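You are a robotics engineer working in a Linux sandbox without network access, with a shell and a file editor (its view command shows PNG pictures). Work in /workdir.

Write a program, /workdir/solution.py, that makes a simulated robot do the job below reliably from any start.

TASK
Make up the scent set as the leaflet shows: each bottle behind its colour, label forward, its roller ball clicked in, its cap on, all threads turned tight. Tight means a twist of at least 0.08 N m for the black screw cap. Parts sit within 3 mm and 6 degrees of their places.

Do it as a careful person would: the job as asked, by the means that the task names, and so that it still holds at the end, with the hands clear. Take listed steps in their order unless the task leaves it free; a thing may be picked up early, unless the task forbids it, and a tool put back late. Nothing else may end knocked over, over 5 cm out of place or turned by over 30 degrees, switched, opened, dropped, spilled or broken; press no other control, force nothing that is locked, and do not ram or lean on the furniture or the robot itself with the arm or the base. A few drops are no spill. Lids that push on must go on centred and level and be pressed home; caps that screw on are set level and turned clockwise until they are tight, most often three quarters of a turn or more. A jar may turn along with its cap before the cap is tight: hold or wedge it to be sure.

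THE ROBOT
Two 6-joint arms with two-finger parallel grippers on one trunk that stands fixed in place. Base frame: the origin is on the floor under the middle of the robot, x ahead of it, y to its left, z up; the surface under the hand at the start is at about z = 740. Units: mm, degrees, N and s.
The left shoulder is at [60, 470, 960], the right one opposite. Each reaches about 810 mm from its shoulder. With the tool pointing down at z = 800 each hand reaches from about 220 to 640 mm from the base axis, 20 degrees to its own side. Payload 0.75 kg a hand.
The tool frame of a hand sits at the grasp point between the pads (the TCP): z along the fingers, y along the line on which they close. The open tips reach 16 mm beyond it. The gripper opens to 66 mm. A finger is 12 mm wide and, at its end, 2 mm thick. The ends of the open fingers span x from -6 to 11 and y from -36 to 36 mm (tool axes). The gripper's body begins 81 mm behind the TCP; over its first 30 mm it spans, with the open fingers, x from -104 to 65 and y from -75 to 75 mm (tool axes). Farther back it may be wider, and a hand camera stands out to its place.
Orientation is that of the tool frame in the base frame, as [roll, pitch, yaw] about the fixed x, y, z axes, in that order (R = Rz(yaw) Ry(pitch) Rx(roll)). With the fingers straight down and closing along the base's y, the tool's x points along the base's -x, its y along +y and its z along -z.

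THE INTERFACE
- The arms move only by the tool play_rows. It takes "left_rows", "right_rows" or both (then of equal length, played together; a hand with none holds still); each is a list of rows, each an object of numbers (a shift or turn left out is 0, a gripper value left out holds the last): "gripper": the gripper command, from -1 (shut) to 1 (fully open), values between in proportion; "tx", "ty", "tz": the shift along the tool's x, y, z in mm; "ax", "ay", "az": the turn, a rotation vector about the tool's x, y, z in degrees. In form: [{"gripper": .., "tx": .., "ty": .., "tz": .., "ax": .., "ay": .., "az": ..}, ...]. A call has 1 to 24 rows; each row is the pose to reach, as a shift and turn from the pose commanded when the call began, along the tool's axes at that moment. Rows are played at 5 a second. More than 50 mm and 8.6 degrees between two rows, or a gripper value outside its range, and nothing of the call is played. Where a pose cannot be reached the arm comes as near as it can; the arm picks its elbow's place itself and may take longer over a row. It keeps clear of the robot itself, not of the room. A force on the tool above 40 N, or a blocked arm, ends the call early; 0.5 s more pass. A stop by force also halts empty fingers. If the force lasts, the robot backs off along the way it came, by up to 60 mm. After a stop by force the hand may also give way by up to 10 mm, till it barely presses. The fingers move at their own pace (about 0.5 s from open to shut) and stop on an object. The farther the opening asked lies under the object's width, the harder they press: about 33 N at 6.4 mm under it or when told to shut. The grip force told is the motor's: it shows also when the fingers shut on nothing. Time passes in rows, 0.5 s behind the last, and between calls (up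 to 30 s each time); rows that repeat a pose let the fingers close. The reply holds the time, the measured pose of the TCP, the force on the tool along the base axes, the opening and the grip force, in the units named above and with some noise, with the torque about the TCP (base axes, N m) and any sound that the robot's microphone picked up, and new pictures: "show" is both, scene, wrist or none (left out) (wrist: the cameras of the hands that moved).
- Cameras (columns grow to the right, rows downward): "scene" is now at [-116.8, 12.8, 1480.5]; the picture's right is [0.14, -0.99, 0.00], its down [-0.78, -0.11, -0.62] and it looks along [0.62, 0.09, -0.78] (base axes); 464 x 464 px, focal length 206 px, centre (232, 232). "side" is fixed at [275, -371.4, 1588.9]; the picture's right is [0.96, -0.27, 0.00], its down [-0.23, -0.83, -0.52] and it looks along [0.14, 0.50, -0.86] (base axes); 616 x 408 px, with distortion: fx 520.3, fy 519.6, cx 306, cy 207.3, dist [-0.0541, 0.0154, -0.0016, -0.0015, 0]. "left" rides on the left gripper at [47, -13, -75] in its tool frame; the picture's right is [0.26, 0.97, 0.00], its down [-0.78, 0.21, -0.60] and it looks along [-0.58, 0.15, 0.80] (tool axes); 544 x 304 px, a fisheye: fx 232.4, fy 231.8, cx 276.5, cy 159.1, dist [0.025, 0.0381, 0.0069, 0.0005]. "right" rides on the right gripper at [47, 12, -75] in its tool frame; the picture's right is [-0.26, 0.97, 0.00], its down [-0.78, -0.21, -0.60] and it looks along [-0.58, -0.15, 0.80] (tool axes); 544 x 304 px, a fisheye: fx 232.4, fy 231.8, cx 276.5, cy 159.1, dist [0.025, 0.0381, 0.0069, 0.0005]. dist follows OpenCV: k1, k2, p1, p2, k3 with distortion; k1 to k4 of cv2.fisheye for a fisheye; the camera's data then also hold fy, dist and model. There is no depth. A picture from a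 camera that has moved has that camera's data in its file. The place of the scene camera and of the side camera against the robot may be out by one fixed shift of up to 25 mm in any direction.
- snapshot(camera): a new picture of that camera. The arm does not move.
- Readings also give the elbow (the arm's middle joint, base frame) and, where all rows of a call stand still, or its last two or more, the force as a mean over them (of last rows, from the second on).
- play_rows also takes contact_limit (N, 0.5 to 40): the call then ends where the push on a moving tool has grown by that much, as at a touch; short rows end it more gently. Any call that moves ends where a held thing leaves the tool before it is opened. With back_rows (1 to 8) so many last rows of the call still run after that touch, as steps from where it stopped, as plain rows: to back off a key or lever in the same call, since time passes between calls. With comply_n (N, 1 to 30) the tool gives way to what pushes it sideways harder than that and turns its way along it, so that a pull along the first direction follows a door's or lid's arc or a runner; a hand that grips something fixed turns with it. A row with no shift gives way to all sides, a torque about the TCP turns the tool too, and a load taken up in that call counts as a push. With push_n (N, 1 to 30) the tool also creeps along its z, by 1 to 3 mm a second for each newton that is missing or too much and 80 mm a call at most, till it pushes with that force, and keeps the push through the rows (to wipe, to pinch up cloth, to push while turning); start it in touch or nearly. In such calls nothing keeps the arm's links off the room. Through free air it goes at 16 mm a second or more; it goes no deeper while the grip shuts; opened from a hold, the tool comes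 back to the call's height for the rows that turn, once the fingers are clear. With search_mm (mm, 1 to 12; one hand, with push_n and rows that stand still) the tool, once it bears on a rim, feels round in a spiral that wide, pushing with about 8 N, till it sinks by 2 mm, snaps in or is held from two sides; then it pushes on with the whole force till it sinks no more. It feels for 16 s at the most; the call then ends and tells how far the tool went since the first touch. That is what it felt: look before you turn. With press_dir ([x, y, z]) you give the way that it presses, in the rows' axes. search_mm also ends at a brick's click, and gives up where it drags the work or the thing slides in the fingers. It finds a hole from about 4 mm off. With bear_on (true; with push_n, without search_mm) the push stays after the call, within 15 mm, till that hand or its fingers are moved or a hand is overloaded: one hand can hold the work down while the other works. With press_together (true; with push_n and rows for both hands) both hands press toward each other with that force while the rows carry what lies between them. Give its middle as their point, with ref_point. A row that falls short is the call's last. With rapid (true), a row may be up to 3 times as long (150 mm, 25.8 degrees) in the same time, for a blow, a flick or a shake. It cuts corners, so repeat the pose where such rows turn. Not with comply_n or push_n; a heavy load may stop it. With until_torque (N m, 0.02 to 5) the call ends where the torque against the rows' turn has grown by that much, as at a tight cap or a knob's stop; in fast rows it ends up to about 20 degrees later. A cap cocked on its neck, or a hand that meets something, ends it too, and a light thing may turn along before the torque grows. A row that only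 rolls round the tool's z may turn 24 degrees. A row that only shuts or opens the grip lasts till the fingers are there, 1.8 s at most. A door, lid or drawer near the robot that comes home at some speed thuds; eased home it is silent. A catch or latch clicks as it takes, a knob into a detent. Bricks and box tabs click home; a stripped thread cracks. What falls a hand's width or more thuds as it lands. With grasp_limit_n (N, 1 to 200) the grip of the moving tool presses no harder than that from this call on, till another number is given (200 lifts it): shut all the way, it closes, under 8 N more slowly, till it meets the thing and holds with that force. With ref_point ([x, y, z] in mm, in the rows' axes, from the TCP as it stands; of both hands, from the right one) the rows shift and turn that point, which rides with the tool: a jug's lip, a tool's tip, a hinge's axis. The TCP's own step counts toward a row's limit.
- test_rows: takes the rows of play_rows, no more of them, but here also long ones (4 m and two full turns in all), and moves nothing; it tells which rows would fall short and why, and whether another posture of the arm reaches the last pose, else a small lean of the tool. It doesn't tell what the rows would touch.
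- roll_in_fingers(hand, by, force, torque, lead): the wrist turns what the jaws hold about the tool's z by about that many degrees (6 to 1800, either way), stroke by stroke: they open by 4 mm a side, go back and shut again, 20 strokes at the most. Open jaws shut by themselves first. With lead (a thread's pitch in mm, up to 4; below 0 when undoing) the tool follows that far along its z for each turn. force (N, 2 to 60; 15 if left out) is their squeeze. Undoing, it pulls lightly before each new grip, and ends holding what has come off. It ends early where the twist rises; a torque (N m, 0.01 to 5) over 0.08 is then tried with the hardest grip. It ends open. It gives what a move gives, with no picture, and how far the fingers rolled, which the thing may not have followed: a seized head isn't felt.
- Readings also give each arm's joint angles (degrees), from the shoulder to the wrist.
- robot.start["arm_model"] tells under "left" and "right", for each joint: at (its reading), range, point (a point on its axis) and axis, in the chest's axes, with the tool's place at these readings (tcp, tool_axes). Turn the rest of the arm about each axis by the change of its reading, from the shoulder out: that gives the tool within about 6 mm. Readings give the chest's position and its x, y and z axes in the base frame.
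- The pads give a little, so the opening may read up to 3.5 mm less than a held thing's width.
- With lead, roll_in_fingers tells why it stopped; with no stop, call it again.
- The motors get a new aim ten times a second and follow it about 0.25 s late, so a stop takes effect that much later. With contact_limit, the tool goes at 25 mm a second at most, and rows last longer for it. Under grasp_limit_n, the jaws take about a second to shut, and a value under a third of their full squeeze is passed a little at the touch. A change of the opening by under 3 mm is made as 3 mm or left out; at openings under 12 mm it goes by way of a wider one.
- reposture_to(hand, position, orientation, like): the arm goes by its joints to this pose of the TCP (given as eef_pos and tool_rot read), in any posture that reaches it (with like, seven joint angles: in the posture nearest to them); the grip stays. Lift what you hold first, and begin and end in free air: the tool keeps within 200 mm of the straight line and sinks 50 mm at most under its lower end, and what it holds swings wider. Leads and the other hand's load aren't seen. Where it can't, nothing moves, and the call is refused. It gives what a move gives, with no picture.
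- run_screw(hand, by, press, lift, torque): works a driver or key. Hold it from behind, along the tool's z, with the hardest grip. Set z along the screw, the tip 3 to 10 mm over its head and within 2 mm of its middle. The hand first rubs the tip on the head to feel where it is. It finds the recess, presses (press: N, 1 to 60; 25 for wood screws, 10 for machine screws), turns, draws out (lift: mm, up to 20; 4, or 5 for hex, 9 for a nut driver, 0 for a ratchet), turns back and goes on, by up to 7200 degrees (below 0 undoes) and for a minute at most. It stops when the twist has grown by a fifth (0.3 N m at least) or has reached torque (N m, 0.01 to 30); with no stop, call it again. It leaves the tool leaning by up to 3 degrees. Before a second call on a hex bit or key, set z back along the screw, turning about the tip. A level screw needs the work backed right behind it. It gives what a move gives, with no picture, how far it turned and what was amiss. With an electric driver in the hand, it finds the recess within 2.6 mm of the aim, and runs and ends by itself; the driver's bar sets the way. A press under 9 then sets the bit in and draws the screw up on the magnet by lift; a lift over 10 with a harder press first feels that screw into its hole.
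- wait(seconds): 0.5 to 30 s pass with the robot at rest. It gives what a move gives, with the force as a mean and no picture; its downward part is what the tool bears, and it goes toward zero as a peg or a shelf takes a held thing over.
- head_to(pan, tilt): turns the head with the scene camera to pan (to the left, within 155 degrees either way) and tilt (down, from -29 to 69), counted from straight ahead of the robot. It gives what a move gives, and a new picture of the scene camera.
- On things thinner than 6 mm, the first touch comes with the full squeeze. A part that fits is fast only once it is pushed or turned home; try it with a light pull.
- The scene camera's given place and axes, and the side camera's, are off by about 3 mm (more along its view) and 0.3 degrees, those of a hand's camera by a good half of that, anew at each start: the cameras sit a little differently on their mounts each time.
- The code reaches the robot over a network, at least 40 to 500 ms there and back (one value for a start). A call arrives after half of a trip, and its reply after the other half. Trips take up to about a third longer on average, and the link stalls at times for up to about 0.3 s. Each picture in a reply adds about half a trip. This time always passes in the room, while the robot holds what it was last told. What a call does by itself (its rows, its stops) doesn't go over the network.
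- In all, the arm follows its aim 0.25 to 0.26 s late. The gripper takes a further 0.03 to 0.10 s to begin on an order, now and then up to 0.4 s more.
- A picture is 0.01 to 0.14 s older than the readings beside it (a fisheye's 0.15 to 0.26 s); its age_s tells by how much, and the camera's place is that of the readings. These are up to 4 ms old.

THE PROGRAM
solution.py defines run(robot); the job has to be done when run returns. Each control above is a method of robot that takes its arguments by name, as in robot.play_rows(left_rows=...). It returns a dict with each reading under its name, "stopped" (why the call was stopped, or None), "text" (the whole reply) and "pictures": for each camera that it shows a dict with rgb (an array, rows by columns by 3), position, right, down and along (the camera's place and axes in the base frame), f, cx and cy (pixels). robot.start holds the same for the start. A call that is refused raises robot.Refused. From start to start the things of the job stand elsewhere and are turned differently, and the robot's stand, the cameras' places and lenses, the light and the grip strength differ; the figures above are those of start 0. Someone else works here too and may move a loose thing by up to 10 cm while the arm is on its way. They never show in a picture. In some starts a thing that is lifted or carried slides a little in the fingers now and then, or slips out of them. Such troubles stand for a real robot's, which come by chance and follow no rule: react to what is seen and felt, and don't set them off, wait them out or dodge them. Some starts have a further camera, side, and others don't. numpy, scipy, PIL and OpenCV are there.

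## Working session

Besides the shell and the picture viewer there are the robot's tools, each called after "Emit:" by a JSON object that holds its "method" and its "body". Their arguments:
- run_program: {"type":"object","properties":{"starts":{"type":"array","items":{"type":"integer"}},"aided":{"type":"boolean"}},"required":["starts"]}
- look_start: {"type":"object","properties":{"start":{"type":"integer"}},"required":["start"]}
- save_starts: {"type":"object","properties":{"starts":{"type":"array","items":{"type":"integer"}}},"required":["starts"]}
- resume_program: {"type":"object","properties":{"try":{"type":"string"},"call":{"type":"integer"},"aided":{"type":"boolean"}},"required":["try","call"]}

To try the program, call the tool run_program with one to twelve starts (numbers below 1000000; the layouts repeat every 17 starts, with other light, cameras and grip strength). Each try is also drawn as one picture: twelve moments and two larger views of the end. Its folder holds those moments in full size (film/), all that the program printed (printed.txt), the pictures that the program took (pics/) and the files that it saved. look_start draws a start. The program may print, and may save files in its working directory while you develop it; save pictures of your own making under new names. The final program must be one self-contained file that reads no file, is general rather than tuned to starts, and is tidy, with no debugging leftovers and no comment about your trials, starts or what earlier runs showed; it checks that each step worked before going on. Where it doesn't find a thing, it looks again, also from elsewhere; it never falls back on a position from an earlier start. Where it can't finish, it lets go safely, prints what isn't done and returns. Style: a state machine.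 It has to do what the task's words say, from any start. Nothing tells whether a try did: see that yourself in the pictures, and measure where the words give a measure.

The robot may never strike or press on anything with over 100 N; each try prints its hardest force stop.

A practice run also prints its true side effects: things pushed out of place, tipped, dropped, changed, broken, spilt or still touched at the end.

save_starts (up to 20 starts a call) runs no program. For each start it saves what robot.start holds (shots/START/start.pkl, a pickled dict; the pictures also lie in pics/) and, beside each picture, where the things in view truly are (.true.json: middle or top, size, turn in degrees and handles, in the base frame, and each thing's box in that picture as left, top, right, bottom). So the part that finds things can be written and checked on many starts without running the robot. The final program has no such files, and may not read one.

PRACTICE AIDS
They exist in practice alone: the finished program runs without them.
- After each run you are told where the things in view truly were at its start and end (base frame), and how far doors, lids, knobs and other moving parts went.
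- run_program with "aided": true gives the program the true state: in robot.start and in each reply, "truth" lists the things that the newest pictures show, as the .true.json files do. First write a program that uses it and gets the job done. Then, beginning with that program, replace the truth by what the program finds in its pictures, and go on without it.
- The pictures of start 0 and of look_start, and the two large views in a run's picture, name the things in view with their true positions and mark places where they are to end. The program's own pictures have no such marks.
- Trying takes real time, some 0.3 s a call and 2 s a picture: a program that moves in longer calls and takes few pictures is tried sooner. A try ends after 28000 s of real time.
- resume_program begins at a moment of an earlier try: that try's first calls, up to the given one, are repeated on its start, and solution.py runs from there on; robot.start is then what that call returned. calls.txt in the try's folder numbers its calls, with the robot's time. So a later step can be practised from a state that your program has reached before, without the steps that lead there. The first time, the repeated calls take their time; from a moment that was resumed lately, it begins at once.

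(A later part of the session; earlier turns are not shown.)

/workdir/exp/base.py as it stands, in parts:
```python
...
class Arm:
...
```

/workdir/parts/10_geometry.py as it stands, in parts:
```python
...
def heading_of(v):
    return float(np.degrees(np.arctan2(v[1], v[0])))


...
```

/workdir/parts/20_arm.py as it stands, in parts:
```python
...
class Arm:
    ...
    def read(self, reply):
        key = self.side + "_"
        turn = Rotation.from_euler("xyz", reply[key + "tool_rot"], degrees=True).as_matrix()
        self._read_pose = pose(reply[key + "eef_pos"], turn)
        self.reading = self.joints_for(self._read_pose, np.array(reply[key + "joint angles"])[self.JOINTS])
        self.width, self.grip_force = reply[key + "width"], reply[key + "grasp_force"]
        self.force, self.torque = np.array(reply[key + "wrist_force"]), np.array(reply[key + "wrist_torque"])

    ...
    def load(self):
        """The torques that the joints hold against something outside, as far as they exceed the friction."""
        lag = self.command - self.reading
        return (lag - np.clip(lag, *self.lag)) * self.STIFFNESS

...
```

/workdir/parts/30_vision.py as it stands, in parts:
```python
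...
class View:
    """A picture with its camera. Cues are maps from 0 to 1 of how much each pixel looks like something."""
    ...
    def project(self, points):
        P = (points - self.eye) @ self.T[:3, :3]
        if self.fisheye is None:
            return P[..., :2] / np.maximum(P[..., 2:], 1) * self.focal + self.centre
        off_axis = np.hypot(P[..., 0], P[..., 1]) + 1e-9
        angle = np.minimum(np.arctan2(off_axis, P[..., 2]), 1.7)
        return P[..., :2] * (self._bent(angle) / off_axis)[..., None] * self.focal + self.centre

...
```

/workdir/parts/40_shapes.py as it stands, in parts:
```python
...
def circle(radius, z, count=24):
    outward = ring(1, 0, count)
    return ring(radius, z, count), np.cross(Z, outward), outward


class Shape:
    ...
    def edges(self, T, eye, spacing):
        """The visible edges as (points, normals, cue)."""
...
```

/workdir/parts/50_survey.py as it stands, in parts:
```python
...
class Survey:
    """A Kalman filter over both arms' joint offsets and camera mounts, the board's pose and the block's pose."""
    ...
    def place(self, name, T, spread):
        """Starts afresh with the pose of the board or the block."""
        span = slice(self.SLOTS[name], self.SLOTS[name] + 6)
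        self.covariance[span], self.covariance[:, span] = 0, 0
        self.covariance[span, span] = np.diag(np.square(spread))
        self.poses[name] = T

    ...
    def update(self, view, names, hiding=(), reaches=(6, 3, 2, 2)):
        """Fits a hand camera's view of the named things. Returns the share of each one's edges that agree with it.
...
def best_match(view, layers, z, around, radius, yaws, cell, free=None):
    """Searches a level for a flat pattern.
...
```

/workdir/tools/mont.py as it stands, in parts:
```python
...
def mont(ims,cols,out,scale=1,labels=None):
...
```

```bash
cd /workdir; cat parts/20_arm.py
```

```text
# ---------------------------------------------------------------- the arms

class Arm:
    """One arm. Its joints are springs with dry friction, so the command is led ahead of each joint's aim.

    Poses and joint angles are true ones: the readings plus the offsets that the Survey finds.
    """

    JOINTS = [0, 1, 3, 4, 5, 6]
    STIFFNESS = np.array([43, 135, 146, 10, 37, 10]) * RAD  # N m per degree
    FRICTION_LAG = np.array([0.18, 0.8, 0.45, 0.25, 0.3, 0.3])  # degrees
    LIMITS = np.array([[-100, 120], [-60, 67], [33, 165], [-120, 120], [20, 120], [-170, 170]])
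    FULL_OPENING = 66.0

    def __init__(self, robot, side):
        self.robot, self.side = robot, side
        self.sign = 1 if side == "left" else -1
        start = robot.start
        model = start["arm_model"][side]
        chest = pose(start["chest position"], np.array(start["chest axes"]).T)
        self._zero = np.array(model["at"])[self.JOINTS]
        self._points = apply(chest, np.array(model["point"])[self.JOINTS])
        self._axes = unit(np.array(model["axis"])[self.JOINTS] @ chest[:3, :3].T)
        self._tool = chest @ pose(model["tcp"], Rotation.from_matrix(np.array(model["tool_axes"]).T).as_matrix())
        self.shoulder = self._points[1]
        self.offsets = np.zeros(6)
        self.read(start)
        self.mount = inverse(self._read_pose) @ camera_pose(start["pictures"][side])
        self.eye = self.mount.copy()
        self.command = self.reading.copy()
        self.lag = np.array([-self.FRICTION_LAG, self.FRICTION_LAG])
        self.opening = self.FULL_OPENING

    # kinematics

    def chain(self, q):
        """The tool pose at these joint angles, with each joint's point and axis."""
        R, p = np.eye(3), np.zeros(3)
        points, axes = np.empty((6, 3)), np.empty((6, 3))
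        for i, (point, axis) in enumerate(zip(self._points, self._axes)):
            points[i], axes[i] = R @ point + p, R @ axis
            R = R @ rot(axis * (q[i] - self._zero[i]))
            p = points[i] - R @ point
        return pose(p, R) @ self._tool, points, axes

    def forward(self, q):
        return self.chain(q)[0]

    def jacobian(self, q, at=None):
        """The twist of the tool, about the TCP or the point given, for one degree of each joint."""
        T, points, axes = self.chain(q)
        return np.r_[np.cross(axes, (T[:3, 3] if at is None else at) - points).T * RAD, axes.T]

    def refine(self, T, q):
        """The joint angles near q that give the pose T, or None."""
        q = np.array(q, float)
        for _ in range(25):
            now, points, axes = self.chain(q)
            error = twist_between(now, T)
            if norm(error) < 0.01:
                return q
            J = np.r_[np.cross(axes, now[:3, 3] - points).T * RAD, axes.T]
            step = np.linalg.solve(J.T @ J + 1e-3 * np.eye(6), J.T @ error)
            q += step * min(1, 20 / max(np.abs(step).max(), 1e-9))
        return None

    def solve(self, T):
        """The elbow-up joint angles for T, well inside the joints' ranges, or None."""
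        wrist = T[:3, 3] - T[:3, 2] * norm(self._tool[:3, 3] - self._points[4]) - self.shoulder
        upper, fore = norm(self._points[2] - self._points[1]), norm(self._points[4] - self._points[2])
        span = norm(wrist)
        if not 120 < span < upper + fore - 8:
            return None
        crook = np.degrees(np.arccos(300 / upper))
        bend = np.degrees(np.arccos((span ** 2 - upper ** 2 - fore ** 2) / (2 * upper * fore)))
        rise = np.degrees(np.arccos((span ** 2 + upper ** 2 - fore ** 2) / (2 * span * upper)))
        q = np.array([-self.sign * heading_of(wrist), angle_between(wrist, Z) - rise - crook, bend + crook, 0, 0, 0])
        _, _, axes = self.chain(q)
        along, across = -self.sign * axes[3], axes[4]
        q[3] = self.sign * np.degrees(np.arctan2(-T[:3, 2] @ across, T[:3, 2] @ np.cross(across, along)))
        q[4] = angle_between(along, T[:3, 2])
        now, _, axes = self.chain(q)
        q[5] = wrap(turn_of(T[:3, :3] @ now[:3, :3].T) @ axes[5])
        q = self.refine(T, q)
        return q if q is not None and np.all((q > self.LIMITS[:, 0]) & (q < self.LIMITS[:, 1])) else None

    # readings

    def read(self, reply):
        key = self.side + "_"
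        turn = Rotation.from_euler("xyz", reply[key + "tool_rot"], degrees=True).as_matrix()
        self._read_pose = pose(reply[key + "eef_pos"], turn)
        self.reading = self.joints_for(self._read_pose, np.array(reply[key + "joint angles"])[self.JOINTS])
        self.width, self.grip_force = reply[key + "width"], reply[key + "grasp_force"]
        self.force, self.torque = np.array(reply[key + "wrist_force"]), np.array(reply[key + "wrist_torque"])

    def joints_for(self, read_pose, near):
        q = self.refine(read_pose, near)
        return np.array(near, float) if q is None else q

    @property
    def q(self):
        return self.reading + self.offsets

    @property
    def T(self):
        return self.forward(self.q)

    @property
    def p(self):
        return self.T[:3, 3]

    def load(self):
        """The torques that the joints hold against something outside, as far as they exceed the friction."""
        lag = self.command - self.reading
        return (lag - np.clip(lag, *self.lag)) * self.STIFFNESS

    def bias_for(self, q, force, at=None):
        """How far the command has to lead the joints for the tool to exert this force."""
        return self.jacobian(q, at)[:3].T @ force / RAD / 1000 / self.STIFFNESS

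    # motion

    def play(self, commands, opening=None, **options):
        """Sends joint commands as rows. Returns the last reply; a call that ends early ends the whole play."""
        if opening is not None:
            self.opening = float(np.clip(opening, 0, self.FULL_OPENING))
        for first in range(0, len(commands), 24):
            part = commands[first:first + 24]
            back = inverse(self.forward(self.command))
            rows = []
            for command in part:
                step = back @ self.forward(command)
                values = np.r_[step[:3, 3], turn_of(step)].tolist()
                rows.append(dict(zip(("tx", "ty", "tz", "ax", "ay", "az"), values)))
                if opening is not None:
                    rows[-1]["gripper"] = 2 * self.opening / self.FULL_OPENING - 1
            reply = self.robot.play_rows(**{self.side + "_rows": rows}, **options)
            self.read(reply)
            self.command = np.array(part[-1])
            if reply["stopped"] or "out of reach" in reply["text"]:
                self.command = self.reading.copy()
                break
        return reply

    def follow(self, path, opening=None, bias=0.0, learn=True, rest=1, **options):
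        """Takes the joints along a path of joint angles, leading each by its friction and by a bias."""
        at, command, last_way = self.q, self.command.copy(), np.zeros(6)
        commands = []
        for q in path:
            way = np.sign(q - at) * (np.abs(q - at) > 0.02)
            moving = way != 0
            command = np.where(moving, q - self.offsets + np.where(way > 0, self.lag[1], self.lag[0]) + bias, command)
            at, last_way = np.where(moving, q, at), np.where(moving, way, last_way)
            commands.append(command)
        commands = self._in_short_rows(commands)
        reply = self.play(commands + commands[-1:] * rest, opening, **options)
        if learn and not reply["stopped"]:
            self._learn_friction(last_way)
        return reply

    def _in_short_rows(self, commands):
        rows, last = [], self.command
        for command in commands:
            step = twist_between(self.forward(last), self.forward(command))
            count = int(max(norm(step[:3]) / 47, norm(step[3:]) / 8.2)) + 1
            rows += [last + (command - last) * (i + 1) / count for i in range(count)]
            last = command
        return rows

    def _learn_friction(self, way):
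        for joint in np.flatnonzero(way):
            side = int(way[joint] > 0)
            surprise = self.command[joint] - self.reading[joint] - self.lag[side, joint]
            surprise = np.clip(surprise, -self.FRICTION_LAG[joint], self.FRICTION_LAG[joint])
            self.lag[side, joint] += 0.7 * surprise
            width = self.lag[1, joint] - self.lag[0, joint]
            self.lag[1 - side, joint] += way[joint] * (width - 2 * self.FRICTION_LAG[joint]) * 0.3

    def line(self, goal, step=40.0, start=None):
        """The joint path of a straight move."""
        q = self.q if start is None else start
        T = self.forward(q)
        twist = twist_between(T, goal)
        count = int(max(norm(twist[:3]) / step, norm(twist[3:]) / 7.5)) + 1
        path = []
        for i in range(count):
            q = self.refine(nudged(T, twist * (i + 1) / count), q)
            if q is None or q[2] < self.LIMITS[2, 0] - 12:
                raise Trouble(f"the {self.side} arm cannot make a straight move")
            path.append(q)
        return path

    def move(self, goal, step=40.0, opening=None, **options):
        return self.follow(self.line(goal, step), opening, **options)

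    def swing(self, goal, opening=None):
        """Goes to a pose by the joints, on a path that sags nowhere below its lower end."""
        end = self.solve(goal)
        if end is None:
            raise Trouble(f"the {self.side} arm cannot reach a pose")
        start, floor = self.q, min(self.p[2], goal[2, 3])
        fine = [start + (end - start) * t for t in np.linspace(0, 1, 61)]
        poses = [self.forward(q) for q in fine]
        path, last = [], poses[0]
        for q, T, after in zip(fine[1:], poses[1:], poses[2:] + [None]):
            ahead = None if after is None else twist_between(last, after)
            if ahead is None or norm(ahead[:3]) > 42 or norm(ahead[3:]) > 7.8:
                raised = self.refine(shifted(T, Z * (floor - T[2, 3])), q) if T[2, 3] < floor - 1 else None
                path.append(q if raised is None else raised)
                last = T
        return self.follow(path, opening)

    def settle(self, goal, point=(0, 0, 0), within=0.5, height=2.0, tries=6):
        """Brings a point of the tool to where the goal pose puts it; small errors are left to the light joints."""
        scale = np.array([within, within, height, 1.2, 1.2, 0.8])
        aim = apply(goal, point)
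        for _ in range(tries):
            now = apply(self.T, point)
            error = np.r_[aim - now, twist_between(self.T, goal)[3:]] / scale
            if max(norm(error[:2]), abs(error[2]), norm(error[3:5]), abs(error[5])) < 1:
                return True
            J = self.jacobian(self.q, now) / scale[:, None] * np.array([3, 3, 1, 1, 1, 1])[:, None]
            error = error * [3, 3, 1, 1, 1, 1]
            for joints in ([0, 4, 5], [0, 3, 4, 5], [0, 2, 3, 4, 5], [0, 1, 2, 3, 4, 5]):
                change = np.linalg.lstsq(J[:, joints], error, rcond=None)[0]
                if np.abs(error - J[:, joints] @ change).max() < 0.75:
                    break
            q = self.q
            q[joints] += change * (np.abs(change) > 0.15 * self.FRICTION_LAG[joints])
            self.follow([q], rest=0)
        return False

    def grip(self, opening, **options):
        """Moves only the fingers."""
        return self.play([self.command] * 2, opening, **options)

    def resync(self):
        """Makes the robot's command known again, after a call that moved it by itself. Only in free air."""
        T = self.forward(self.reading)
        angles = Rotation.from_matrix(T[:3, :3]).as_euler("xyz", degrees=True)
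        like = np.insert(self.reading, 2, 0).tolist()
        self.command = self.reading.copy()
        self.read(self.robot.reposture_to(hand=self.side, position=T[:3, 3].tolist(), orientation=angles.tolist(), like=like))
```

```bash
cd /workdir; cat parts/30_vision.py parts/40_shapes.py
```

```text
# ---------------------------------------------------------------- pictures

HUES = {"blue": (211, 19, 0.14), "green": (140, 36, 0.17), "purple": (260, 24, 0.17),
        "pink": (338, 28, 0.13), "orange": (25, 15, 0.61), "wood": (34, 16, 0.24)}  # middle, spread, least saturation


def camera_pose(picture):
    axes = np.array([picture["right"], picture["down"], picture["along"]]).T
    return pose(picture["position"], Rotation.from_matrix(axes).as_matrix())


class View:
    """A picture with its camera. Cues are maps from 0 to 1 of how much each pixel looks like something."""

    def __init__(self, picture, arm=None):
        self.rgb, self.arm = picture["rgb"], arm
        self.focal = np.array([picture["f"], picture.get("fy", picture["f"])])
        self.centre = np.array([picture["cx"], picture["cy"]]) - 0.5
        self.fisheye = picture["dist"] if picture.get("model") == "fisheye" else None
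        self.T = camera_pose(picture)
        colour = self.rgb.astype(np.float32) / 255
        self.linear = cv2.GaussianBlur(colour ** 2.2, (0, 0), 0.7)
        self.hue, self.saturation, self.value = cv2.split(
            cv2.cvtColor(cv2.GaussianBlur(colour, (0, 0), 0.9), cv2.COLOR_RGB2HSV))
        self._cues = {}
        self.free = np.zeros(self.value.shape, np.uint8)
        self.free[3:-3, 3:-3] = 1
        if arm:
            self.reading = arm.joints_for(self.T @ inverse(arm.mount), arm.reading)
            self.width = arm.width
            self.T = arm.forward(self.reading + arm.offsets) @ arm.eye
            self._mask_hand()
        table = (self.cue("wood") > 0.5) & (self.value > 0.15) & (self.free > 0)
        board = (self.cue("blue") > 0.5) & (self.value > 0.15) & (self.free > 0)
        levels = np.r_[self.value[table], 1.2 * self.value[board]]
        self.exposure = float(np.median(levels)) if len(levels) > 200 else 0.5

    @property
    def eye(self):
        return self.T[:3, 3]

    @property
    def tool(self):
        return self.T @ inverse(self.arm.eye)

    def _mask_hand(self):
        rim = np.zeros_like(self.free)
        cv2.circle(rim, tuple(int(c) for c in self.centre), int(1.16 * self.focal[0]), 1, -1)
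        fingers = np.zeros_like(self.free)
        for side, piece in itertools.product((-1, 1), FINGER):
            self.paint(fingers, apply(self.tool, (piece + Y * self.width / 2) * [1, side, 1]))
        self.free &= rim & ~cv2.dilate(fingers, np.ones((7, 7), np.uint8))

    def project(self, points):
        P = (points - self.eye) @ self.T[:3, :3]
        if self.fisheye is None:
            return P[..., :2] / np.maximum(P[..., 2:], 1) * self.focal + self.centre
        off_axis = np.hypot(P[..., 0], P[..., 1]) + 1e-9
        angle = np.minimum(np.arctan2(off_axis, P[..., 2]), 1.7)
        return P[..., :2] * (self._bent(angle) / off_axis)[..., None] * self.focal + self.centre

    def _bent(self, angle):
        k, square = self.fisheye, angle * angle
        return angle * (1 + square * (k[0] + square * (k[1] + square * (k[2] + square * k[3]))))

    def on_level(self, pixels, z):
        """Where the rays through these pixels meet the height z."""
        m = (np.asarray(pixels, float) - self.centre) / self.focal
        if self.fisheye is not None:
            radius = np.linalg.norm(m, axis=-1, keepdims=True) + 1e-9
            angles = np.linspace(0, 1.5, 300)
            m = m * np.tan(np.interp(radius, self._bent(angles), angles)) / radius
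        rays = np.concatenate([m, np.ones_like(m[..., :1])], -1) @ self.T[:3, :3].T
        return self.eye + rays * (z - self.eye[2]) / np.minimum(rays[..., 2:], -1e-3)

    def cue(self, name):
        if name not in self._cues:
            if name in HUES:
                middle, spread, least = HUES[name]
                cue = ramp(np.abs(wrap(self.hue - middle)), spread + 5, spread - 5)
                cue = cue * ramp(self.saturation, least - 0.06, least + 0.06) * ramp(self.value, 0.05, 0.1)
            elif name == "white":
                cue = ramp(self.saturation, 0.27, 0.15) * ramp(self.value / self.exposure, 0.5, 0.8)
            elif name == "black":
                chroma = self.saturation * self.value / self.exposure
                cue = ramp(self.value / self.exposure, 0.8, 0.6) * ramp(chroma, 0.17, 0.09)
            else:
                cue = -np.log(self.value + 0.03) * 1.5
            self._cues[name] = cue.astype(np.float32)
        return self._cues[name]

    def sample(self, image, points):
        """The image's values at these points in the room; 0 outside the picture."""
        pixels = self.project(points)
        return map_coordinates(image, [pixels[..., 1], pixels[..., 0]], order=1 if image.dtype.kind == "f" else 0)

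    def paint(self, mask, corners):
        """Marks the pixels that a convex body covers."""
        points, _ = silhouette(corners, self.eye, 6.0)
        cv2.fillPoly(mask, [np.clip(self.project(points), -2000, 2000).round().astype(np.int32)], 1)

    def free_of(self, bodies):
        """The free pixels that none of these convex bodies covers."""
        covered = np.zeros_like(self.free)
        for corners in bodies:
            self.paint(covered, corners)
        return self.free & ~cv2.dilate(covered, np.ones((5, 5), np.uint8))

    def find_edges(self, points, normals, cue, reach, free):
        """Looks along each normal for the place where a cue ends.

        Returns how far off it lies in pixels, whether it could be seen, and whether it was found.
        """
        pixel = normals * np.linalg.norm(points - self.eye, axis=1, keepdims=True) / self.focal[0]
        steps = np.arange(-reach - 2, reach + 2.01, 0.5)
        line = points[:, None] + pixel[:, None] * steps[:, None]
        profile, visible = self.sample(self.cue(cue), line), self.sample(free, line) > 0
        fall = (profile[:, :-8] + profile[:, 2:-6] - profile[:, 6:-2] - profile[:, 8:]) / 2
        fall *= visible[:, :-8] & visible[:, 8:]
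        best = np.argmax(fall * np.exp(-0.3 * (steps[4:-4] / reach) ** 2), axis=1)
        rows = np.arange(len(points))
        offset, found = steps[4:-4][best], fall[rows, best] > 0.3
        if reach <= 3:
            offset = offset + self._sharpest(points + pixel * offset[:, None], pixel)
        return offset, visible[:, len(steps) // 2], found

    def _sharpest(self, points, pixel):
        """How far from each point, to a fraction of a pixel, the colour changes fastest."""
        steps = np.arange(-2.5, 2.51, 0.5)
        line = points[:, None] + pixel[:, None] * steps[:, None]
        colours = np.stack([self.sample(self.linear[..., c], line) for c in range(3)], -1)
        slope = np.einsum("nsc,nc->ns", colours[:, 2:] - colours[:, :-2], colours[:, -2] - colours[:, 1])
        peak, rows = np.argmax(slope[:, 1:-1], axis=1) + 1, np.arange(len(points))
        a, b, c = slope[rows, peak - 1], slope[rows, peak], slope[rows, peak + 1]
        return steps[1:-1][peak] + 0.5 * np.clip(0.5 * (a - c) / np.minimum(a - 2 * b + c, -1e-12), -1, 1)


def hull_edges(corners, eye):
    """The edges that outline a convex body as seen from the eye, with the outward normals of their sight planes."""
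    rays = unit(corners - eye)
    axis = max((-Z, unit(rays.mean(0))), key=lambda a: (rays @ a).min())
    side = unit(np.cross(axis, X if abs(axis[0]) < 0.9 else Y))
    flat = np.c_[rays @ side, rays @ np.cross(axis, side)] / np.maximum(rays @ axis, 1e-3)[:, None]
    order = cv2.convexHull((flat * 1000).astype(np.float32), returnPoints=False).ravel()
    a, b = corners[order], corners[np.roll(order, -1)]
    normals = unit(np.cross(a - eye, b - eye))
    return a, b, -normals * np.sign(normals @ (corners.mean(0) - eye))[:, None]


def silhouette(corners, eye, spacing):
    """Evenly spaced points on a convex body's outline, with their outward normals."""
    a, b, normals = hull_edges(corners, eye)
    lengths = np.linalg.norm(np.cross(b - a, unit((a + b) / 2 - eye)), axis=1) + 1e-9
    ends = np.cumsum(lengths)
    count = max(12, int(ends[-1] / spacing))
    along = (np.arange(count) + 0.5) * ends[-1] / count
    i = np.searchsorted(ends, along)
    return b[i] + (a - b)[i] * ((ends[i] - along) / lengths[i])[:, None], normals[i]


def covered_by(corners, eye, points, margin):
    """Which points lie, as seen from the eye, within a convex body's outline grown by the margin."""
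    return ((points - eye) @ hull_edges(corners, eye)[2].T).max(axis=-1) < margin


def robust_step(rows, offsets, scale, covariance, moved):
    """One step of a fit with a Gaussian prior, from which the fit has moved already. Outliers are given no weight."""
    step = np.zeros(len(covariance))
    prior = np.linalg.inv(covariance)
    for width in (4, 2, 1, 1):
        weights = 1 / (1 + ((offsets - rows @ step) / (scale * width)) ** 2) ** 2 / max(scale, 0.8) ** 2
        information = prior + rows.T @ (rows * weights[:, None])
        step = np.linalg.solve(information, rows.T @ (weights * offsets) - prior @ moved)
    return step, np.linalg.inv(information)


def twist_rows(view, points, normals, origin):
    """How many pixels each edge point moves along its normal for a twist about the origin."""
    pixels = view.focal[0] / np.linalg.norm(points - view.eye, axis=1, keepdims=True)
    return np.c_[normals, np.cross(points - origin, normals) * RAD] * pixels


# ---------------------------------------------------------------- the shapes of things

def box(length, width, bottom, top, centre=(0, 0)):
    return np.array([[centre[0] + x * length / 2, centre[1] + y * width / 2, z]
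                     for x in (-1, 1) for y in (-1, 1) for z in (bottom, top)])


def ring(radius, z, count=24):
    angles = np.arange(count) * 2 * np.pi / count
    return np.c_[radius * np.cos(angles), radius * np.sin(angles), np.full(count, z)]


def turned(*profile):
    """The corners of a round body, from (radius, height) pairs."""
    return np.vstack([ring(radius, z) for radius, z in profile])


def rectangle(centre, a, b, spacing=3.0, corner=2.0):
    """Points along a rectangle with the half sides a and b, short of its corners, with tangents and outward ways."""
    points, tangents, outward = [], [], []
    for along, across in ((a, b), (a, -b), (b, a), (b, -a)):
        half = norm(along) - corner
        for t in np.linspace(-half, half, max(2, round(2 * half / spacing) + 1)):
            points.append(centre + across + unit(along) * t)
            tangents.append(unit(along))
            outward.append(unit(across))
    return np.array(points), np.array(tangents), np.array(outward)


def circle(radius, z, count=24):
    outward = ring(1, 0, count)
    return ring(radius, z, count), np.cross(Z, outward), outward


class Shape:
    """Convex bodies and flat markings, each with the cue that ends at its outline."""

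    def __init__(self, bodies, markings=()):
        self.bodies = bodies  # (corners, cue)
        self.markings = markings  # (points, tangents, outward ways, cue, the normal of their face)

    def corners(self, T):
        return [apply(T, corners) for corners, _ in self.bodies]

    def edges(self, T, eye, spacing):
        """The visible edges as (points, normals, cue)."""
        bodies, edges = self.corners(T), []
        for corners, (_, cue) in zip(bodies, self.bodies):
            if cue:
                points, normals = silhouette(corners, eye, spacing)
                keep = np.ones(len(points), bool)
                for other in bodies:
                    if other is not corners:
                        keep &= ~covered_by(other, eye, points, 0.3)
                edges.append((points[keep], normals[keep], cue))
        for points, tangents, outward, cue, face in self.markings:
            points = apply(T, points)
            keep = unit(eye - points) @ (T[:3, :3] @ face) > 0.25
            normals = unit(np.cross(points - eye, tangents @ T[:3, :3].T))
            normals *= np.sign(np.sum(normals * (outward @ T[:3, :3].T), axis=1, keepdims=True))
            edges.append((points[keep], normals[keep], cue))
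        return [edge for edge in edges if len(edge[0])]

    def measure(self, view, T, reach, free, spacing=None):
        """The edge points that were found, their normals and offsets, and how many were in sight."""
        spacing = spacing or 2.5 * norm(T[:3, 3] - view.eye) / view.focal[0]
        points, normals, offsets, in_sight = [np.empty((0, 3))], [np.empty((0, 3))], [np.empty(0)], 0
        for P, N, cue in self.edges(T, view.eye, spacing):
            offset, visible, found = view.find_edges(P, N, cue, reach, free)
            points.append(P[found])
            normals.append(N[found])
            offsets.append(offset[found])
            in_sight += int(np.sum(visible | found))
        return np.vstack(points), np.vstack(normals), np.concatenate(offsets), in_sight


COLOURS = ("pink", "green", "purple", "orange")  # along the block, as the leaflet shows
TABLE_Z, BOARD_HEIGHT = 740.0, 13.0
BOARD = Shape([(box(190, 600, -BOARD_HEIGHT, 0), "blue")])  # origin on its top; x away from the robot

BLOCK_LENGTH, BLOCK_WIDTH, BLOCK_HEIGHT, POCKET_DEPTH = 232.0, 72.0, 34.0, 20.0
POCKETS = {colour: np.array([(i - 1.5) * 55, 9, 0]) for i, colour in enumerate(COLOURS)}
PATCHES = {colour: np.array([(i - 1.5) * 55, -22.2, 0]) for i, colour in enumerate(COLOURS)}
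BLOCK = Shape([(box(BLOCK_LENGTH, BLOCK_WIDTH, -BLOCK_HEIGHT, 0), None)],  # origin on its top; its front is -y
              [(*rectangle(POCKETS[c], X * 15.05, Y * 15.05), "shade", Z) for c in COLOURS]
              + [(*rectangle(PATCHES[c], X * 15.4, Y * 7.05, corner=4), c, Z) for c in COLOURS]
              + [(*rectangle(np.zeros(3), X * BLOCK_LENGTH / 2, Y * BLOCK_WIDTH / 2, 8), "white", Z)])

FINGER = [np.array([[-6, 0, 16], [8, 0, 16], [-6, 2, 16], [8, 2, 16], [-25, 0, -50], [22, 0, -50], [-20, 32, -35], [22, 32, -35.]]),
          np.array([[-25, 0, -35], [25, 0, -35], [-25, 42, -25], [25, 42, -25], [-25, 0, -70], [25, 0, -70], [-25, 60, -70], [25, 60, -70.]])]
```

```bash
cd /workdir; cat parts/50_survey.py tools/t_ik.py exp/base.py tools/mont.py
```

```text
# ---------------------------------------------------------------- calibration and the large things

class Survey:
    """A Kalman filter over both arms' joint offsets and camera mounts, the board's pose and the block's pose."""

    SLOTS = {"left": 0, "right": 12, "board": 24, "block": 30}
    JITTER = np.array([0.3, 0.3, 0.3, 0.15, 0.15, 0.1])  # what the arm model leaves unexplained in one picture

    def __init__(self, arms):
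        self.arms = arms
        arm = np.array([1.2, 0.6, 0.8, 3, 2, 2.5, 1.7, 1.7, 2.5, 0.2, 0.2, 0.2])
        self.covariance = np.diag(np.r_[arm, arm, np.ones(12)] ** 2)
        self.poses = {}

    def place(self, name, T, spread):
        """Starts afresh with the pose of the board or the block."""
        span = slice(self.SLOTS[name], self.SLOTS[name] + 6)
        self.covariance[span], self.covariance[:, span] = 0, 0
        self.covariance[span, span] = np.diag(np.square(spread))
        self.poses[name] = T

    def doubt(self, name, spread):
        """Allows for the board or the block having moved by about so much."""
        span = slice(self.SLOTS[name], self.SLOTS[name] + 6)
        self.covariance[span, span] += np.diag(np.square(spread))

    def _rows(self, view, name, T, points, normals):
        arm, first = view.arm, self.SLOTS[view.arm.side]
        rows = np.zeros((len(points), 42))
        about_eye = twist_rows(view, points, normals, view.eye)
        tool = view.tool[:3, :3]
        rows[:, first:first + 6] = -about_eye @ arm.jacobian(view.reading + arm.offsets, view.eye)
        rows[:, first + 6:first + 12] = -about_eye @ block_diag(tool, tool)
        rows[:, self.SLOTS[name]:self.SLOTS[name] + 6] = twist_rows(view, points, normals, T[:3, 3])
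        rows[:, 36:] = -twist_rows(view, points, normals, view.tool[:3, 3])
        return rows

    def _state(self, view, change):
        """The offsets, the mount, the camera's pose and the things' poses after a change of the state."""
        arm, first = view.arm, self.SLOTS[view.arm.side]
        offsets, eye = arm.offsets + change[first:first + 6], nudged(arm.eye, change[first + 6:first + 12])
        camera = nudged(arm.forward(view.reading + offsets), change[36:]) @ eye
        return camera, {name: nudged(T, change[self.SLOTS[name]:][:6]) for name, T in self.poses.items()}

    def update(self, view, names, hiding=(), reaches=(6, 3, 2, 2)):
        """Fits a hand camera's view of the named things. Returns the share of each one's edges that agree with it.

        The filter takes the view in only if all of them agree; the view's own pose is corrected then, too.
        """
        shapes = {"board": BOARD, "block": BLOCK}
        prior, change = block_diag(self.covariance, np.diag(self.JITTER ** 2)), np.zeros(42)
        before, free, agreement = view.T, view.free_of(hiding), {}
        posterior, poses = prior, self.poses
        for reach in reaches:
            view.T, poses = self._state(view, change)
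            rows, offsets = [], []
            for name in names:
                mask = free & view.free_of(BLOCK.corners(poses["block"])) if name == "board" and "block" in poses else free
                points, normals, offset, in_sight = shapes[name].measure(view, poses[name], reach, mask, 8.0)
                rows.append(self._rows(view, name, poses[name], points, normals) * (0.5 if name == "board" else 1))
                offsets.append(offset * (0.5 if name == "board" else 1))
                agreement[name] = np.sum(np.abs(offset) < 1.2) / in_sight if in_sight >= 25 else None
            step, posterior = robust_step(np.vstack(rows), np.concatenate(offsets), reach / 4, prior, change)
            change += step
        view.T = before
        if all(share is None or share > 0.5 for share in agreement.values()):
            view.T, self.poses = self._state(view, change)
            self.covariance = posterior[:36, :36]
            for arm in self.arms:
                first = self.SLOTS[arm.side]
                arm.offsets, arm.eye = arm.offsets + change[first:first + 6], nudged(arm.eye, change[first + 6:first + 12])
        return agreement


def best_match(view, layers, z, around, radius, yaws, cell, free=None):
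    """Searches a level for a flat pattern.

    layers: (cue, [(x, y, length, width, weight)]), later rectangles drawn over earlier ones.
    Returns the best pose and its score, which is 1 for a perfect match that is all in sight.
    """
    size = max(np.hypot(abs(x) + length / 2, abs(y) + width / 2) for _, parts in layers for x, y, length, width, _ in parts)
    half, wide = int(size / cell) + 1, int((size + radius) / cell) + 1
    gx, gy = np.meshgrid(*[np.arange(-wide, wide + 1) * cell] * 2)
    grid = np.stack([around[0] + gx, around[1] + gy, np.full(gx.shape, z)], -1)
    seen = view.sample(view.free if free is None else free, grid)
    maps = [((2 * view.sample(view.cue(cue), grid) - 1) * seen).astype(np.float32) for cue, _ in layers]
    px, py = np.meshgrid(*[np.arange(-half, half + 1) * cell] * 2)
    best, best_score = None, -np.inf
    for yaw in yaws:
        c, s, _ = direction(yaw)
        u, v = c * px + s * py, c * py - s * px
        score, total = 0, 0
        for image, (_, parts) in zip(maps, layers):
            pattern = np.zeros(px.shape, np.float32)
            for x, y, length, width, weight in parts:
                pattern[(np.abs(u - x) <= length / 2) & (np.abs(v - y) <= width / 2)] = weight
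            score = score + cv2.matchTemplate(image, pattern, cv2.TM_CCORR)
            total += np.abs(pattern).sum()
        _, top, _, (i, j) = cv2.minMaxLoc(score / total)
        if top > best_score:
            best, best_score = upright(grid[j + half, i + half], yaw), top
    return best, best_score


BOARD_PATTERN = [("blue", [(0, 0, 250, 660, -1), (0, 0, 190, 600, 1)])]
BLOCK_PATTERN = [("white", [(0, 0, BLOCK_LENGTH + 30, BLOCK_WIDTH + 30, -0.5), (0, 0, BLOCK_LENGTH, BLOCK_WIDTH, 1)]
                  + [(*POCKETS[c][:2], 30, 30, -1) for c in COLOURS] + [(*PATCHES[c][:2], 30, 14, -1) for c in COLOURS])]
BLOCK_PATTERN += [(c, [(*PATCHES[c][:2], 28, 12, 3)]) for c in COLOURS]


import pickle,sys,time,types
src=''.join(open(f'parts/{n}.py').read() for n in('10_geometry','20_arm','30_vision','40_shapes','50_survey'));exec(src)
np.set_printoptions(precision=2,suppress=True,linewidth=170)
r=types.SimpleNamespace(start=pickle.load(open('shots/0/start.pkl','rb')))
for s in('left','right'):
    a=Arm(r,s);rng=np.random.default_rng(0);bad=0;t=time.time()
    for i in range(300):
        q=rng.uniform(a.LIMITS[:,0]+3,a.LIMITS[:,1]-3);T=a.forward(q);g=a.solve(T)
        w=T[:3,3]-T[:3,2]*200-a.shoulder
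        if w[:2]@direction(-a.sign*q[0])[:2]<50: continue
        if g is None or abs(g-q).max()>.1: bad+=1;print(q,g) if bad<4 else 0
    print(s,bad,time.time()-t)
import json
for n in range(17):
    st=pickle.load(open(f'shots/{n}/start.pkl','rb'));v=View(st['pictures']['scene']);t=time.time()
    tr={t['name'].split()[0]:t for t in json.load(open(f'shots/{n}/pics/000_scene.true.json'))['things']}
    B,sc=best_match(v,BOARD_PATTERN,753,(480,70),200,np.arange(-30,31,2),6)
    K,s2=best_match(v,BLOCK_PATTERN,787,(430,70),230,np.arange(0,360,5),4)
    print(n,B[:2,3]-tr['blue']['centre'][:2],round(wrap(heading_of(B[:3,0])-90-tr['blue']['yaw'])),round(sc,2),K[:2,3]-tr['marble']['centre'][:2],round(wrap(heading_of(K[:3,0])-tr['marble']['yaw'])),round(s2,2),round(time.time()-t,1))
import numpy as np, pickle, time, os
from scipy.spatial.transform import Rotation as Rot
np.set_printoptions(precision=2,suppress=True,linewidth=160)
def rpy(a): return Rot.from_euler('xyz',a,degrees=True).as_matrix()
def rv(v): return Rot.from_rotvec(np.radians(v)).as_matrix()
def tov(R): return np.degrees(Rot.from_matrix(R).as_rotvec())
def down(psi): return rv([0,0,psi])@np.diag([-1.,1,-1])
LOG=[];OUT=open("out.txt","w")
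class Arm:
    def __init__(s,robot,side):
        s.r=robot;s.side=side;s.upd(robot.start);s.cp=s.p.copy();s.cR=s.R.copy()
    def upd(s,d):
        k=s.side
        if k+'_eef_pos' not in d: return
        s.p=np.array(d[k+'_eef_pos']);s.R=rpy(d[k+'_tool_rot']);s.F=np.array(d[k+'_wrist_force']);s.T=np.array(d[k+'_wrist_torque']);s.w=d[k+'_width'];s.g=d[k+'_grasp_force'];s.q=np.array(d[k+'_joint angles']);s.last=d
    def play(s,rows,tag='',**kw):
        d=s.r.play_rows(**{s.side+'_rows':rows},**kw);s.upd(d)
        l=rows[-1]
        s.cp=s.cp+s.cR@np.array([l.get(k,0) for k in('tx','ty','tz')]);s.cR=s.cR@rv([l.get(k,0) for k in('ax','ay','az')])
        LOG.append(dict(tag=tag,side=s.side,cp=s.cp.copy(),cR=s.cR.copy(),d=d,rows=rows,kw=kw))
        print(f"{tag:10s} t={d['time']:.1f} p={s.p} e={s.p-s.cp} eR={tov(s.R@s.cR.T)} F={s.F} T={s.T} w={s.w} g={s.g} stop={d['stopped']}",file=OUT,flush=True)
        return d
    def go(s,p,R=None,step=30,astep=8,hold=0,grip=None,tag='',**kw):
        p=np.array(p,float);R=s.cR if R is None else R
        while True:
            t=s.cR.T@(p-s.cp);a=tov(s.cR.T@R)
            n=max(1,int(np.ceil(max(np.linalg.norm(t)/step,np.linalg.norm(a)/astep))))
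            m=min(n,24-hold)
            rows=[dict(zip(('tx','ty','tz','ax','ay','az'),map(float,np.r_[t,a]*i/n))) for i in range(1,m+1)]
            if grip is not None:
                for r in rows:r['gripper']=grip
            if m==n: return s.play(rows+[rows[-1]]*hold,tag,**kw)
            s.play(rows,tag)
    def snap(s,tag='',cam=None):
        d=s.r.snapshot(camera=cam or s.side);s.upd(d)
        LOG.append(dict(tag=tag,side=s.side,cp=s.cp.copy(),cR=s.cR.copy(),d=d))
        return d
def save(): pickle.dump(LOG,open('log.pkl','wb'))
def things(d,name): return [t for t in d['truth'] if name in t['name']] if isinstance(d['truth'],list) else [t for t in d['truth']['things'] if name in t['name']]
import sys,cv2,numpy as np
def mont(ims,cols,out,scale=1,labels=None):
    ims=[cv2.imread(i) if isinstance(i,str) else i for i in ims]
    if scale!=1: ims=[cv2.resize(i,None,fx=scale,fy=scale,interpolation=cv2.INTER_CUBIC if scale>1 else cv2.INTER_AREA) for i in ims]
    h=max(i.shape[0] for i in ims);w=max(i.shape[1] for i in ims)
    rows=(len(ims)+cols-1)//cols
    M=np.zeros((rows*h,cols*w,3),np.uint8)
    for k,i in enumerate(ims):
        r,c=divmod(k,cols);M[r*h:r*h+i.shape[0],c*w:c*w+i.shape[1]]=i
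        if labels: cv2.putText(M,str(labels[k]),(c*w+3,r*h+14),0,0.5,(0,255,255),1)
    cv2.imwrite(out,M)
if __name__=='__main__':
    out,cols,scale=sys.argv[1],int(sys.argv[2]),float(sys.argv[3])
    mont(sys.argv[4:],cols,out,scale,[a.split('/')[-1] for a in sys.argv[4:]])
```

View /workdir/start0/pics/000_scene.png

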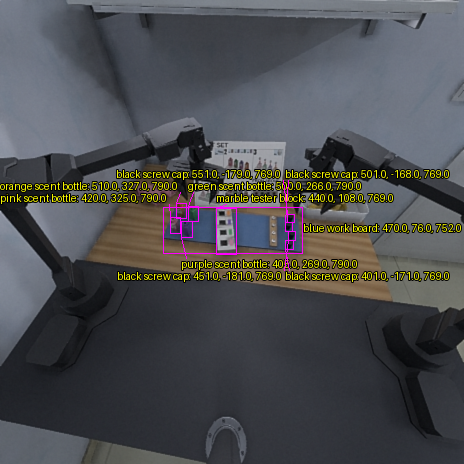

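```bash
cd /workdir; cat exp/e2.py; cat shots/0/pics/000_scene.true.json | python3 -c "
import json,sys
d=json.load(sys.stdin)
print([k for k in d])
for t in d['things']: print(t)
"; ls v | head -80
```

```text
def run(robot):
    A={s:Arm(robot,s) for s in('left','right')}
    b=things(robot.start,'marble')[0];c=np.array(b['centre'])
    rng=np.random.default_rng(1)
    for side,sg in(('left',1),('right',-1)):
        a=A[side];o=A['right' if sg==1 else 'left']
        o.go([300,-sg*350,1000],down(0))
        a.go([c[0]-30,c[1],950],down(0))
        sh=np.array([60,sg*470])
        for i in range(22):
            psi=rng.uniform(-120,120)-sg*40
            p=np.array([c[0]+rng.uniform(-70,20),c[1]+rng.uniform(-50,50)+sg*20,rng.uniform(850,910)])
            u=p[:2]-sh;dist=np.linalg.norm(u);u/=dist
            lean=max(rng.choice([0,0,15,25]),np.degrees(np.arcsin(max(0,dist-570)/200)))
            R=rv(np.array([u[1],-u[0],0])*lean)@down(psi)
            mid=down(-sg*40)
            if np.linalg.norm(tov(a.cR.T@R))>150: a.go(a.cp,mid)
            a.go(p,R,hold=2,tag='pose');a.snap('pose')
        p=np.array([c[0]-40,c[1]+sg*30,850]);a.go(p,down(-sg*70),hold=2,tag='home');a.snap('step')
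        for ax in range(3):
            for s in (2,2,2,2,2,-2,-2,-2,-2,-2,-2,-2,-2,2,2,2):
                p[ax]+=s;a.go(p,hold=1,tag=f'step{ax}');a.snap('step')
        a.go([300,sg*350,1000],down(0))
    save()
['time_s', 'things']
{'name': 'marble tester block', 'centre': [440.0, 108.0, 769.0], 'size': [232.0, 72.0, 34.0], 'yaw': 13.0, 'tilt': 1, 'foot_top_z': [750.0, 787.0], 'box': [216, 208, 236, 254]}
{'name': 'pink scent bottle', 'centre': [420.0, 325.0, 790.0], 'size': [28.0, 28.0, 75.0], 'yaw': -96.0, 'tilt': 0, 'foot_top_z': [753.0, 828.0], 'box': [170, 217, 180, 233]}
{'name': 'green scent bottle', 'centre': [500.0, 266.0, 790.0], 'size': [28.0, 28.0, 75.0], 'yaw': 153.0, 'tilt': 0, 'foot_top_z': [753.0, 828.0], 'box': [188, 206, 198, 221]}
{'name': 'purple scent bottle', 'centre': [405.0, 269.0, 790.0], 'size': [28.0, 28.0, 75.0], 'yaw': 75.0, 'tilt': 0, 'foot_top_z': [753.0, 828.0], 'box': [181, 221, 192, 237]}
{'name': 'orange scent bottle', 'centre': [510.0, 327.0, 790.0], 'size': [28.0, 28.0, 75.0], 'yaw': -93.0, 'tilt': 0, 'foot_top_z': [753.0, 828.0], 'box': [176, 203, 186, 218]}
{'name': 'roller ball', 'centre': [408.0, -105.0, 768.0], 'size': [16.0, 16.0, 24.0], 'yaw': -89.0, 'tilt': 0, 'foot_top_z': [756.0, 780.0]}
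{'name': 'black screw cap', 'centre': [401.0, -171.0, 769.0], 'size': [25.0, 25.0, 33.0], 'yaw': -89.0, 'tilt': 0, 'foot_top_z': [753.0, 786.0], 'box': [285, 240, 293, 249]}
{'name': 'roller ball', 'centre': [452.0, -104.0, 768.0], 'size': [16.0, 16.0, 24.0], 'yaw': -89.0, 'tilt': 0, 'foot_top_z': [756.0, 780.0]}
{'name': 'black screw cap', 'centre': [451.0, -181.0, 769.0], 'size': [25.0, 25.0, 33.0], 'yaw': -89.0, 'tilt': 0, 'foot_top_z': [753.0, 786.0], 'box': [288, 231, 295, 240]}
{'name': 'roller ball', 'centre': [496.0, -103.0, 768.0], 'size': [16.0, 16.0, 24.0], 'yaw': -89.0, 'tilt': 0, 'foot_top_z': [756.0, 780.0]}
{'name': 'black screw cap', 'centre': [501.0, -168.0, 769.0], 'size': [25.0, 25.0, 33.0], 'yaw': -89.0, 'tilt': 0, 'foot_top_z': [753.0, 786.0], 'box': [285, 222, 292, 231]}
{'name': 'roller ball', 'centre': [540.0, -102.0, 768.0], 'size': [16.0, 16.0, 24.0], 'yaw': -89.0, 'tilt': 0, 'foot_top_z': [756.0, 780.0]}
{'name': 'black screw cap', 'centre': [551.0, -179.0, 769.0], 'size': [25.0, 25.0, 33.0], 'yaw': -89.0, 'tilt': 0, 'foot_top_z': [753.0, 786.0], 'box': [287, 214, 294, 222]}
{'name': 'blue work board', 'centre': [470.0, 76.0, 752.0], 'size': [600.0, 190.0, 24.0], 'yaw': -89.0, 'tilt': 0, 'foot_top_z': [740.0, 764.0], 'box': [163, 207, 302, 253]}
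a.png
b.png
cal1.pkl
scene_a.png
side0.png
side_a.png
side_b.png
```

```bash
cd /workdir; cat > tools/lib.py <<'EOF'
import pickle,sys,time,types,glob,json,os
sys.path.insert(0,'/workdir/tools')
from mont import mont
for _f in sorted(glob.glob('/workdir/parts/*.py')):
    exec(compile(open(_f).read(),_f,'exec'))
np.set_printoptions(precision=2,suppress=True,linewidth=170)
def fake(n): return types.SimpleNamespace(start=pickle.load(open(f'/workdir/shots/{n}/start.pkl','rb')))
def truth(n):
    out=[]
    for f in sorted(glob.glob(f'/workdir/shots/{n}/pics/*.true.json')):
        for t in json.load(open(f))['things']:
            if not any(o['name']==t['name'] and o['centre']==t['centre'] for o in out): out.append(t)
    return out
def canvas(view,s=2,gain=None):
    im=view.rgb[...,::-1].astype(np.float32)
    im=np.clip(im*(gain or min(2.5,0.6/view.exposure)),0,255).astype(np.uint8)
    return cv2.resize(im,None,fx=s,fy=s,interpolation=cv2.INTER_CUBIC)
def dots(im,view,P,col=(0,0,255),s=2,r=0):
    for p in (view.project(np.asarray(P,float))+0.5)*s-0.5:
        x,y=int(round(p[0])),int(round(p[1]))
        if 0<=x<im.shape[1] and 0<=y<im.shape[0]:
            if r: cv2.circle(im,(x,y),r,col,-1)
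            else: im[y,x]=col
def draw(im,view,shape,T,col=(0,0,255),s=2,sp=1.0,r=0):
    for P,N,c in shape.edges(T,view.eye,sp): dots(im,view,P,col,s,r)
EOF
cat > tools/t_survey.py <<'EOF'
exec(open('/workdir/tools/lib.py').read())
n=int(sys.argv[1]);log=pickle.load(open(f'runs/004_start{n}/log.pkl','rb'))
r=fake(n);arms={s:Arm(r,s) for s in('left','right')};S=Survey(list(arms.values()))
v=View(r.start['pictures']['scene'])
B,sc=best_match(v,BOARD_PATTERN,753,(480,70),200,np.arange(-30,31,2),6)
K,s2=best_match(v,BLOCK_PATTERN,787,(430,70),230,np.arange(0,360,5),4)
S.place('board',B,[15,15,.3,.1,.1,2]);S.place('block',K,[15,15,1,3,3,4])
tr={t['name'].split()[0]:t for t in truth(n)};print(tr['marble'],tr['blue'])
ims=[];cnt={'left':0,'right':0}
for e in log:
    a=arms[e['side']]
    if 'time' in e['d']: a.read(e['d']);continue
    if e['tag']!='pose':continue
    cnt[a.side]+=1
    if cnt[a.side]>8: continue
    t=time.time();v=View(e['d']['pictures'][a.side],a)
    im=canvas(v,1);draw(im,v,BLOCK,S.poses['block'],(0,0,255),1)
    ag=S.update(v,['block','board'],reaches=(24,12,6,3,2,2) if cnt[a.side]<3 else (8,4,2,2))
    draw(im,v,BLOCK,S.poses['block'],(0,255,0),1);draw(im,v,BOARD,S.poses['board'],(0,255,255),1)
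    ims.append(im)
    print(a.side,{k:None if x is None else round(x,2) for k,x in ag.items()},a.offsets,S.poses['block'][:3,3],round(heading_of(S.poses['block'][:3,0]),1),S.poses['board'][:3,3],round(time.time()-t,2))
mont(ims[:3]+ims[8:11],2,'v/a.png')
EOF
python3 tools/t_survey.py 5
```

```text
{'name': 'marble tester block', 'centre': [419.0, 76.0, 770.0], 'size': [232.0, 72.0, 34.0], 'yaw': -112.0, 'tilt': 0, 'foot_top_z': [753.0, 787.0], 'box': [103, -31, 299, 141]} {'name': 'blue work board', 'centre': [487.0, 77.0, 752.0], 'size': [600.0, 190.0, 24.0], 'yaw': -88.0, 'tilt': 0, 'foot_top_z': [740.0, 764.0], 'box': [15, -19, 417, 189]}
left {'block': np.float64(1.0), 'board': np.float64(0.77)} [-0.48 -0.15 -0.18  0.29 -0.95  1.91] [426.07  77.57 787.07] -112.8 [496.06  81.07 752.99] 0.07
left {'block': np.float64(0.96), 'board': np.float64(0.68)} [-0.67 -0.12 -0.33  0.82 -0.56  1.88] [425.09  78.31 787.19] -112.6 [493.71  77.16 752.99] 0.07
left {'block': np.float64(0.97), 'board': np.float64(0.73)} [-0.55 -0.14 -0.22  0.71 -0.61  2.29] [425.26  77.39 787.26] -112.3 [494.03  76.8  752.98] 0.05
left {'block': np.float64(0.97), 'board': np.float64(0.67)} [-0.51 -0.29 -0.16  0.79 -0.42  2.64] [424.19  77.4  787.55] -112.0 [492.98  76.63 752.97] 0.05
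left {'block': np.float64(0.99), 'board': np.float64(0.91)} [-0.54 -0.18 -0.28  0.8  -0.39  2.56] [424.53  77.38 787.6 ] -112.0 [493.31  76.54 752.97] 0.05
left {'block': np.float64(0.98), 'board': np.float64(0.74)} [-0.5  -0.15 -0.29  0.78 -0.4   2.56] [424.37  77.25 787.43] -112.1 [493.11  78.04 752.99] 0.05
left {'block': np.float64(0.98), 'board': np.float64(0.72)} [-0.51 -0.08 -0.39  0.8  -0.38  2.58] [424.58  77.03 787.49] -112.0 [493.38  77.6  752.99] 0.05
left {'block': np.float64(1.0), 'board': np.float64(0.93)} [-0.5  -0.11 -0.37  0.75 -0.39  2.59] [424.76  77.08 787.48] -112.0 [493.76  78.07 753.  ] 0.05
right {'block': np.float64(0.99), 'board': np.float64(0.72)} [ 0.44  0.1  -0.11 -2.31  0.72  0.94] [421.33  73.86 787.48] -112.5 [490.37  74.41 753.  ] 0.07
right {'block': np.float64(0.99), 'board': np.float64(0.82)} [ 0.43  0.09 -0.1  -2.37  0.73  1.  ] [420.97  73.59 787.52] -112.6 [490.05  74.14 752.99] 0.07
right {'block': np.float64(0.98), 'board': np.float64(0.5)} [ 0.43  0.09 -0.1  -2.37  0.73  1.  ] [420.97  73.59 787.52] -112.6 [490.05  74.14 752.99] 0.05
right {'block': np.float64(0.99), 'board': np.float64(0.69)} [ 0.4   0.09 -0.13 -2.35  0.74  0.95] [421.13  73.65 787.53] -112.6 [490.25  74.11 752.99] 0.05
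right {'block': np.float64(0.98), 'board': np.float64(0.47)} [ 0.4   0.09 -0.13 -2.35  0.74  0.95] [421.13  73.65 787.53] -112.6 [490.25  74.11 752.99] 0.05
right {'block': np.float64(0.99), 'board': np.float64(0.41)} [ 0.4   0.09 -0.13 -2.35  0.74  0.95] [421.13  73.65 787.53] -112.6 [490.25  74.11 752.99] 0.05
right {'block': np.float64(0.99), 'board': np.float64(0.59)} [ 0.34  0.05 -0.14 -2.15  0.86  0.85] [421.01  73.51 787.54] -112.6 [490.15  73.77 753.  ] 0.05
right {'block': np.float64(1.0), 'board': np.float64(0.77)} [ 0.33  0.09 -0.13 -2.16  0.77  0.83] [421.14  73.63 787.56] -112.6 [490.31  73.98 753.  ] 0.05
```

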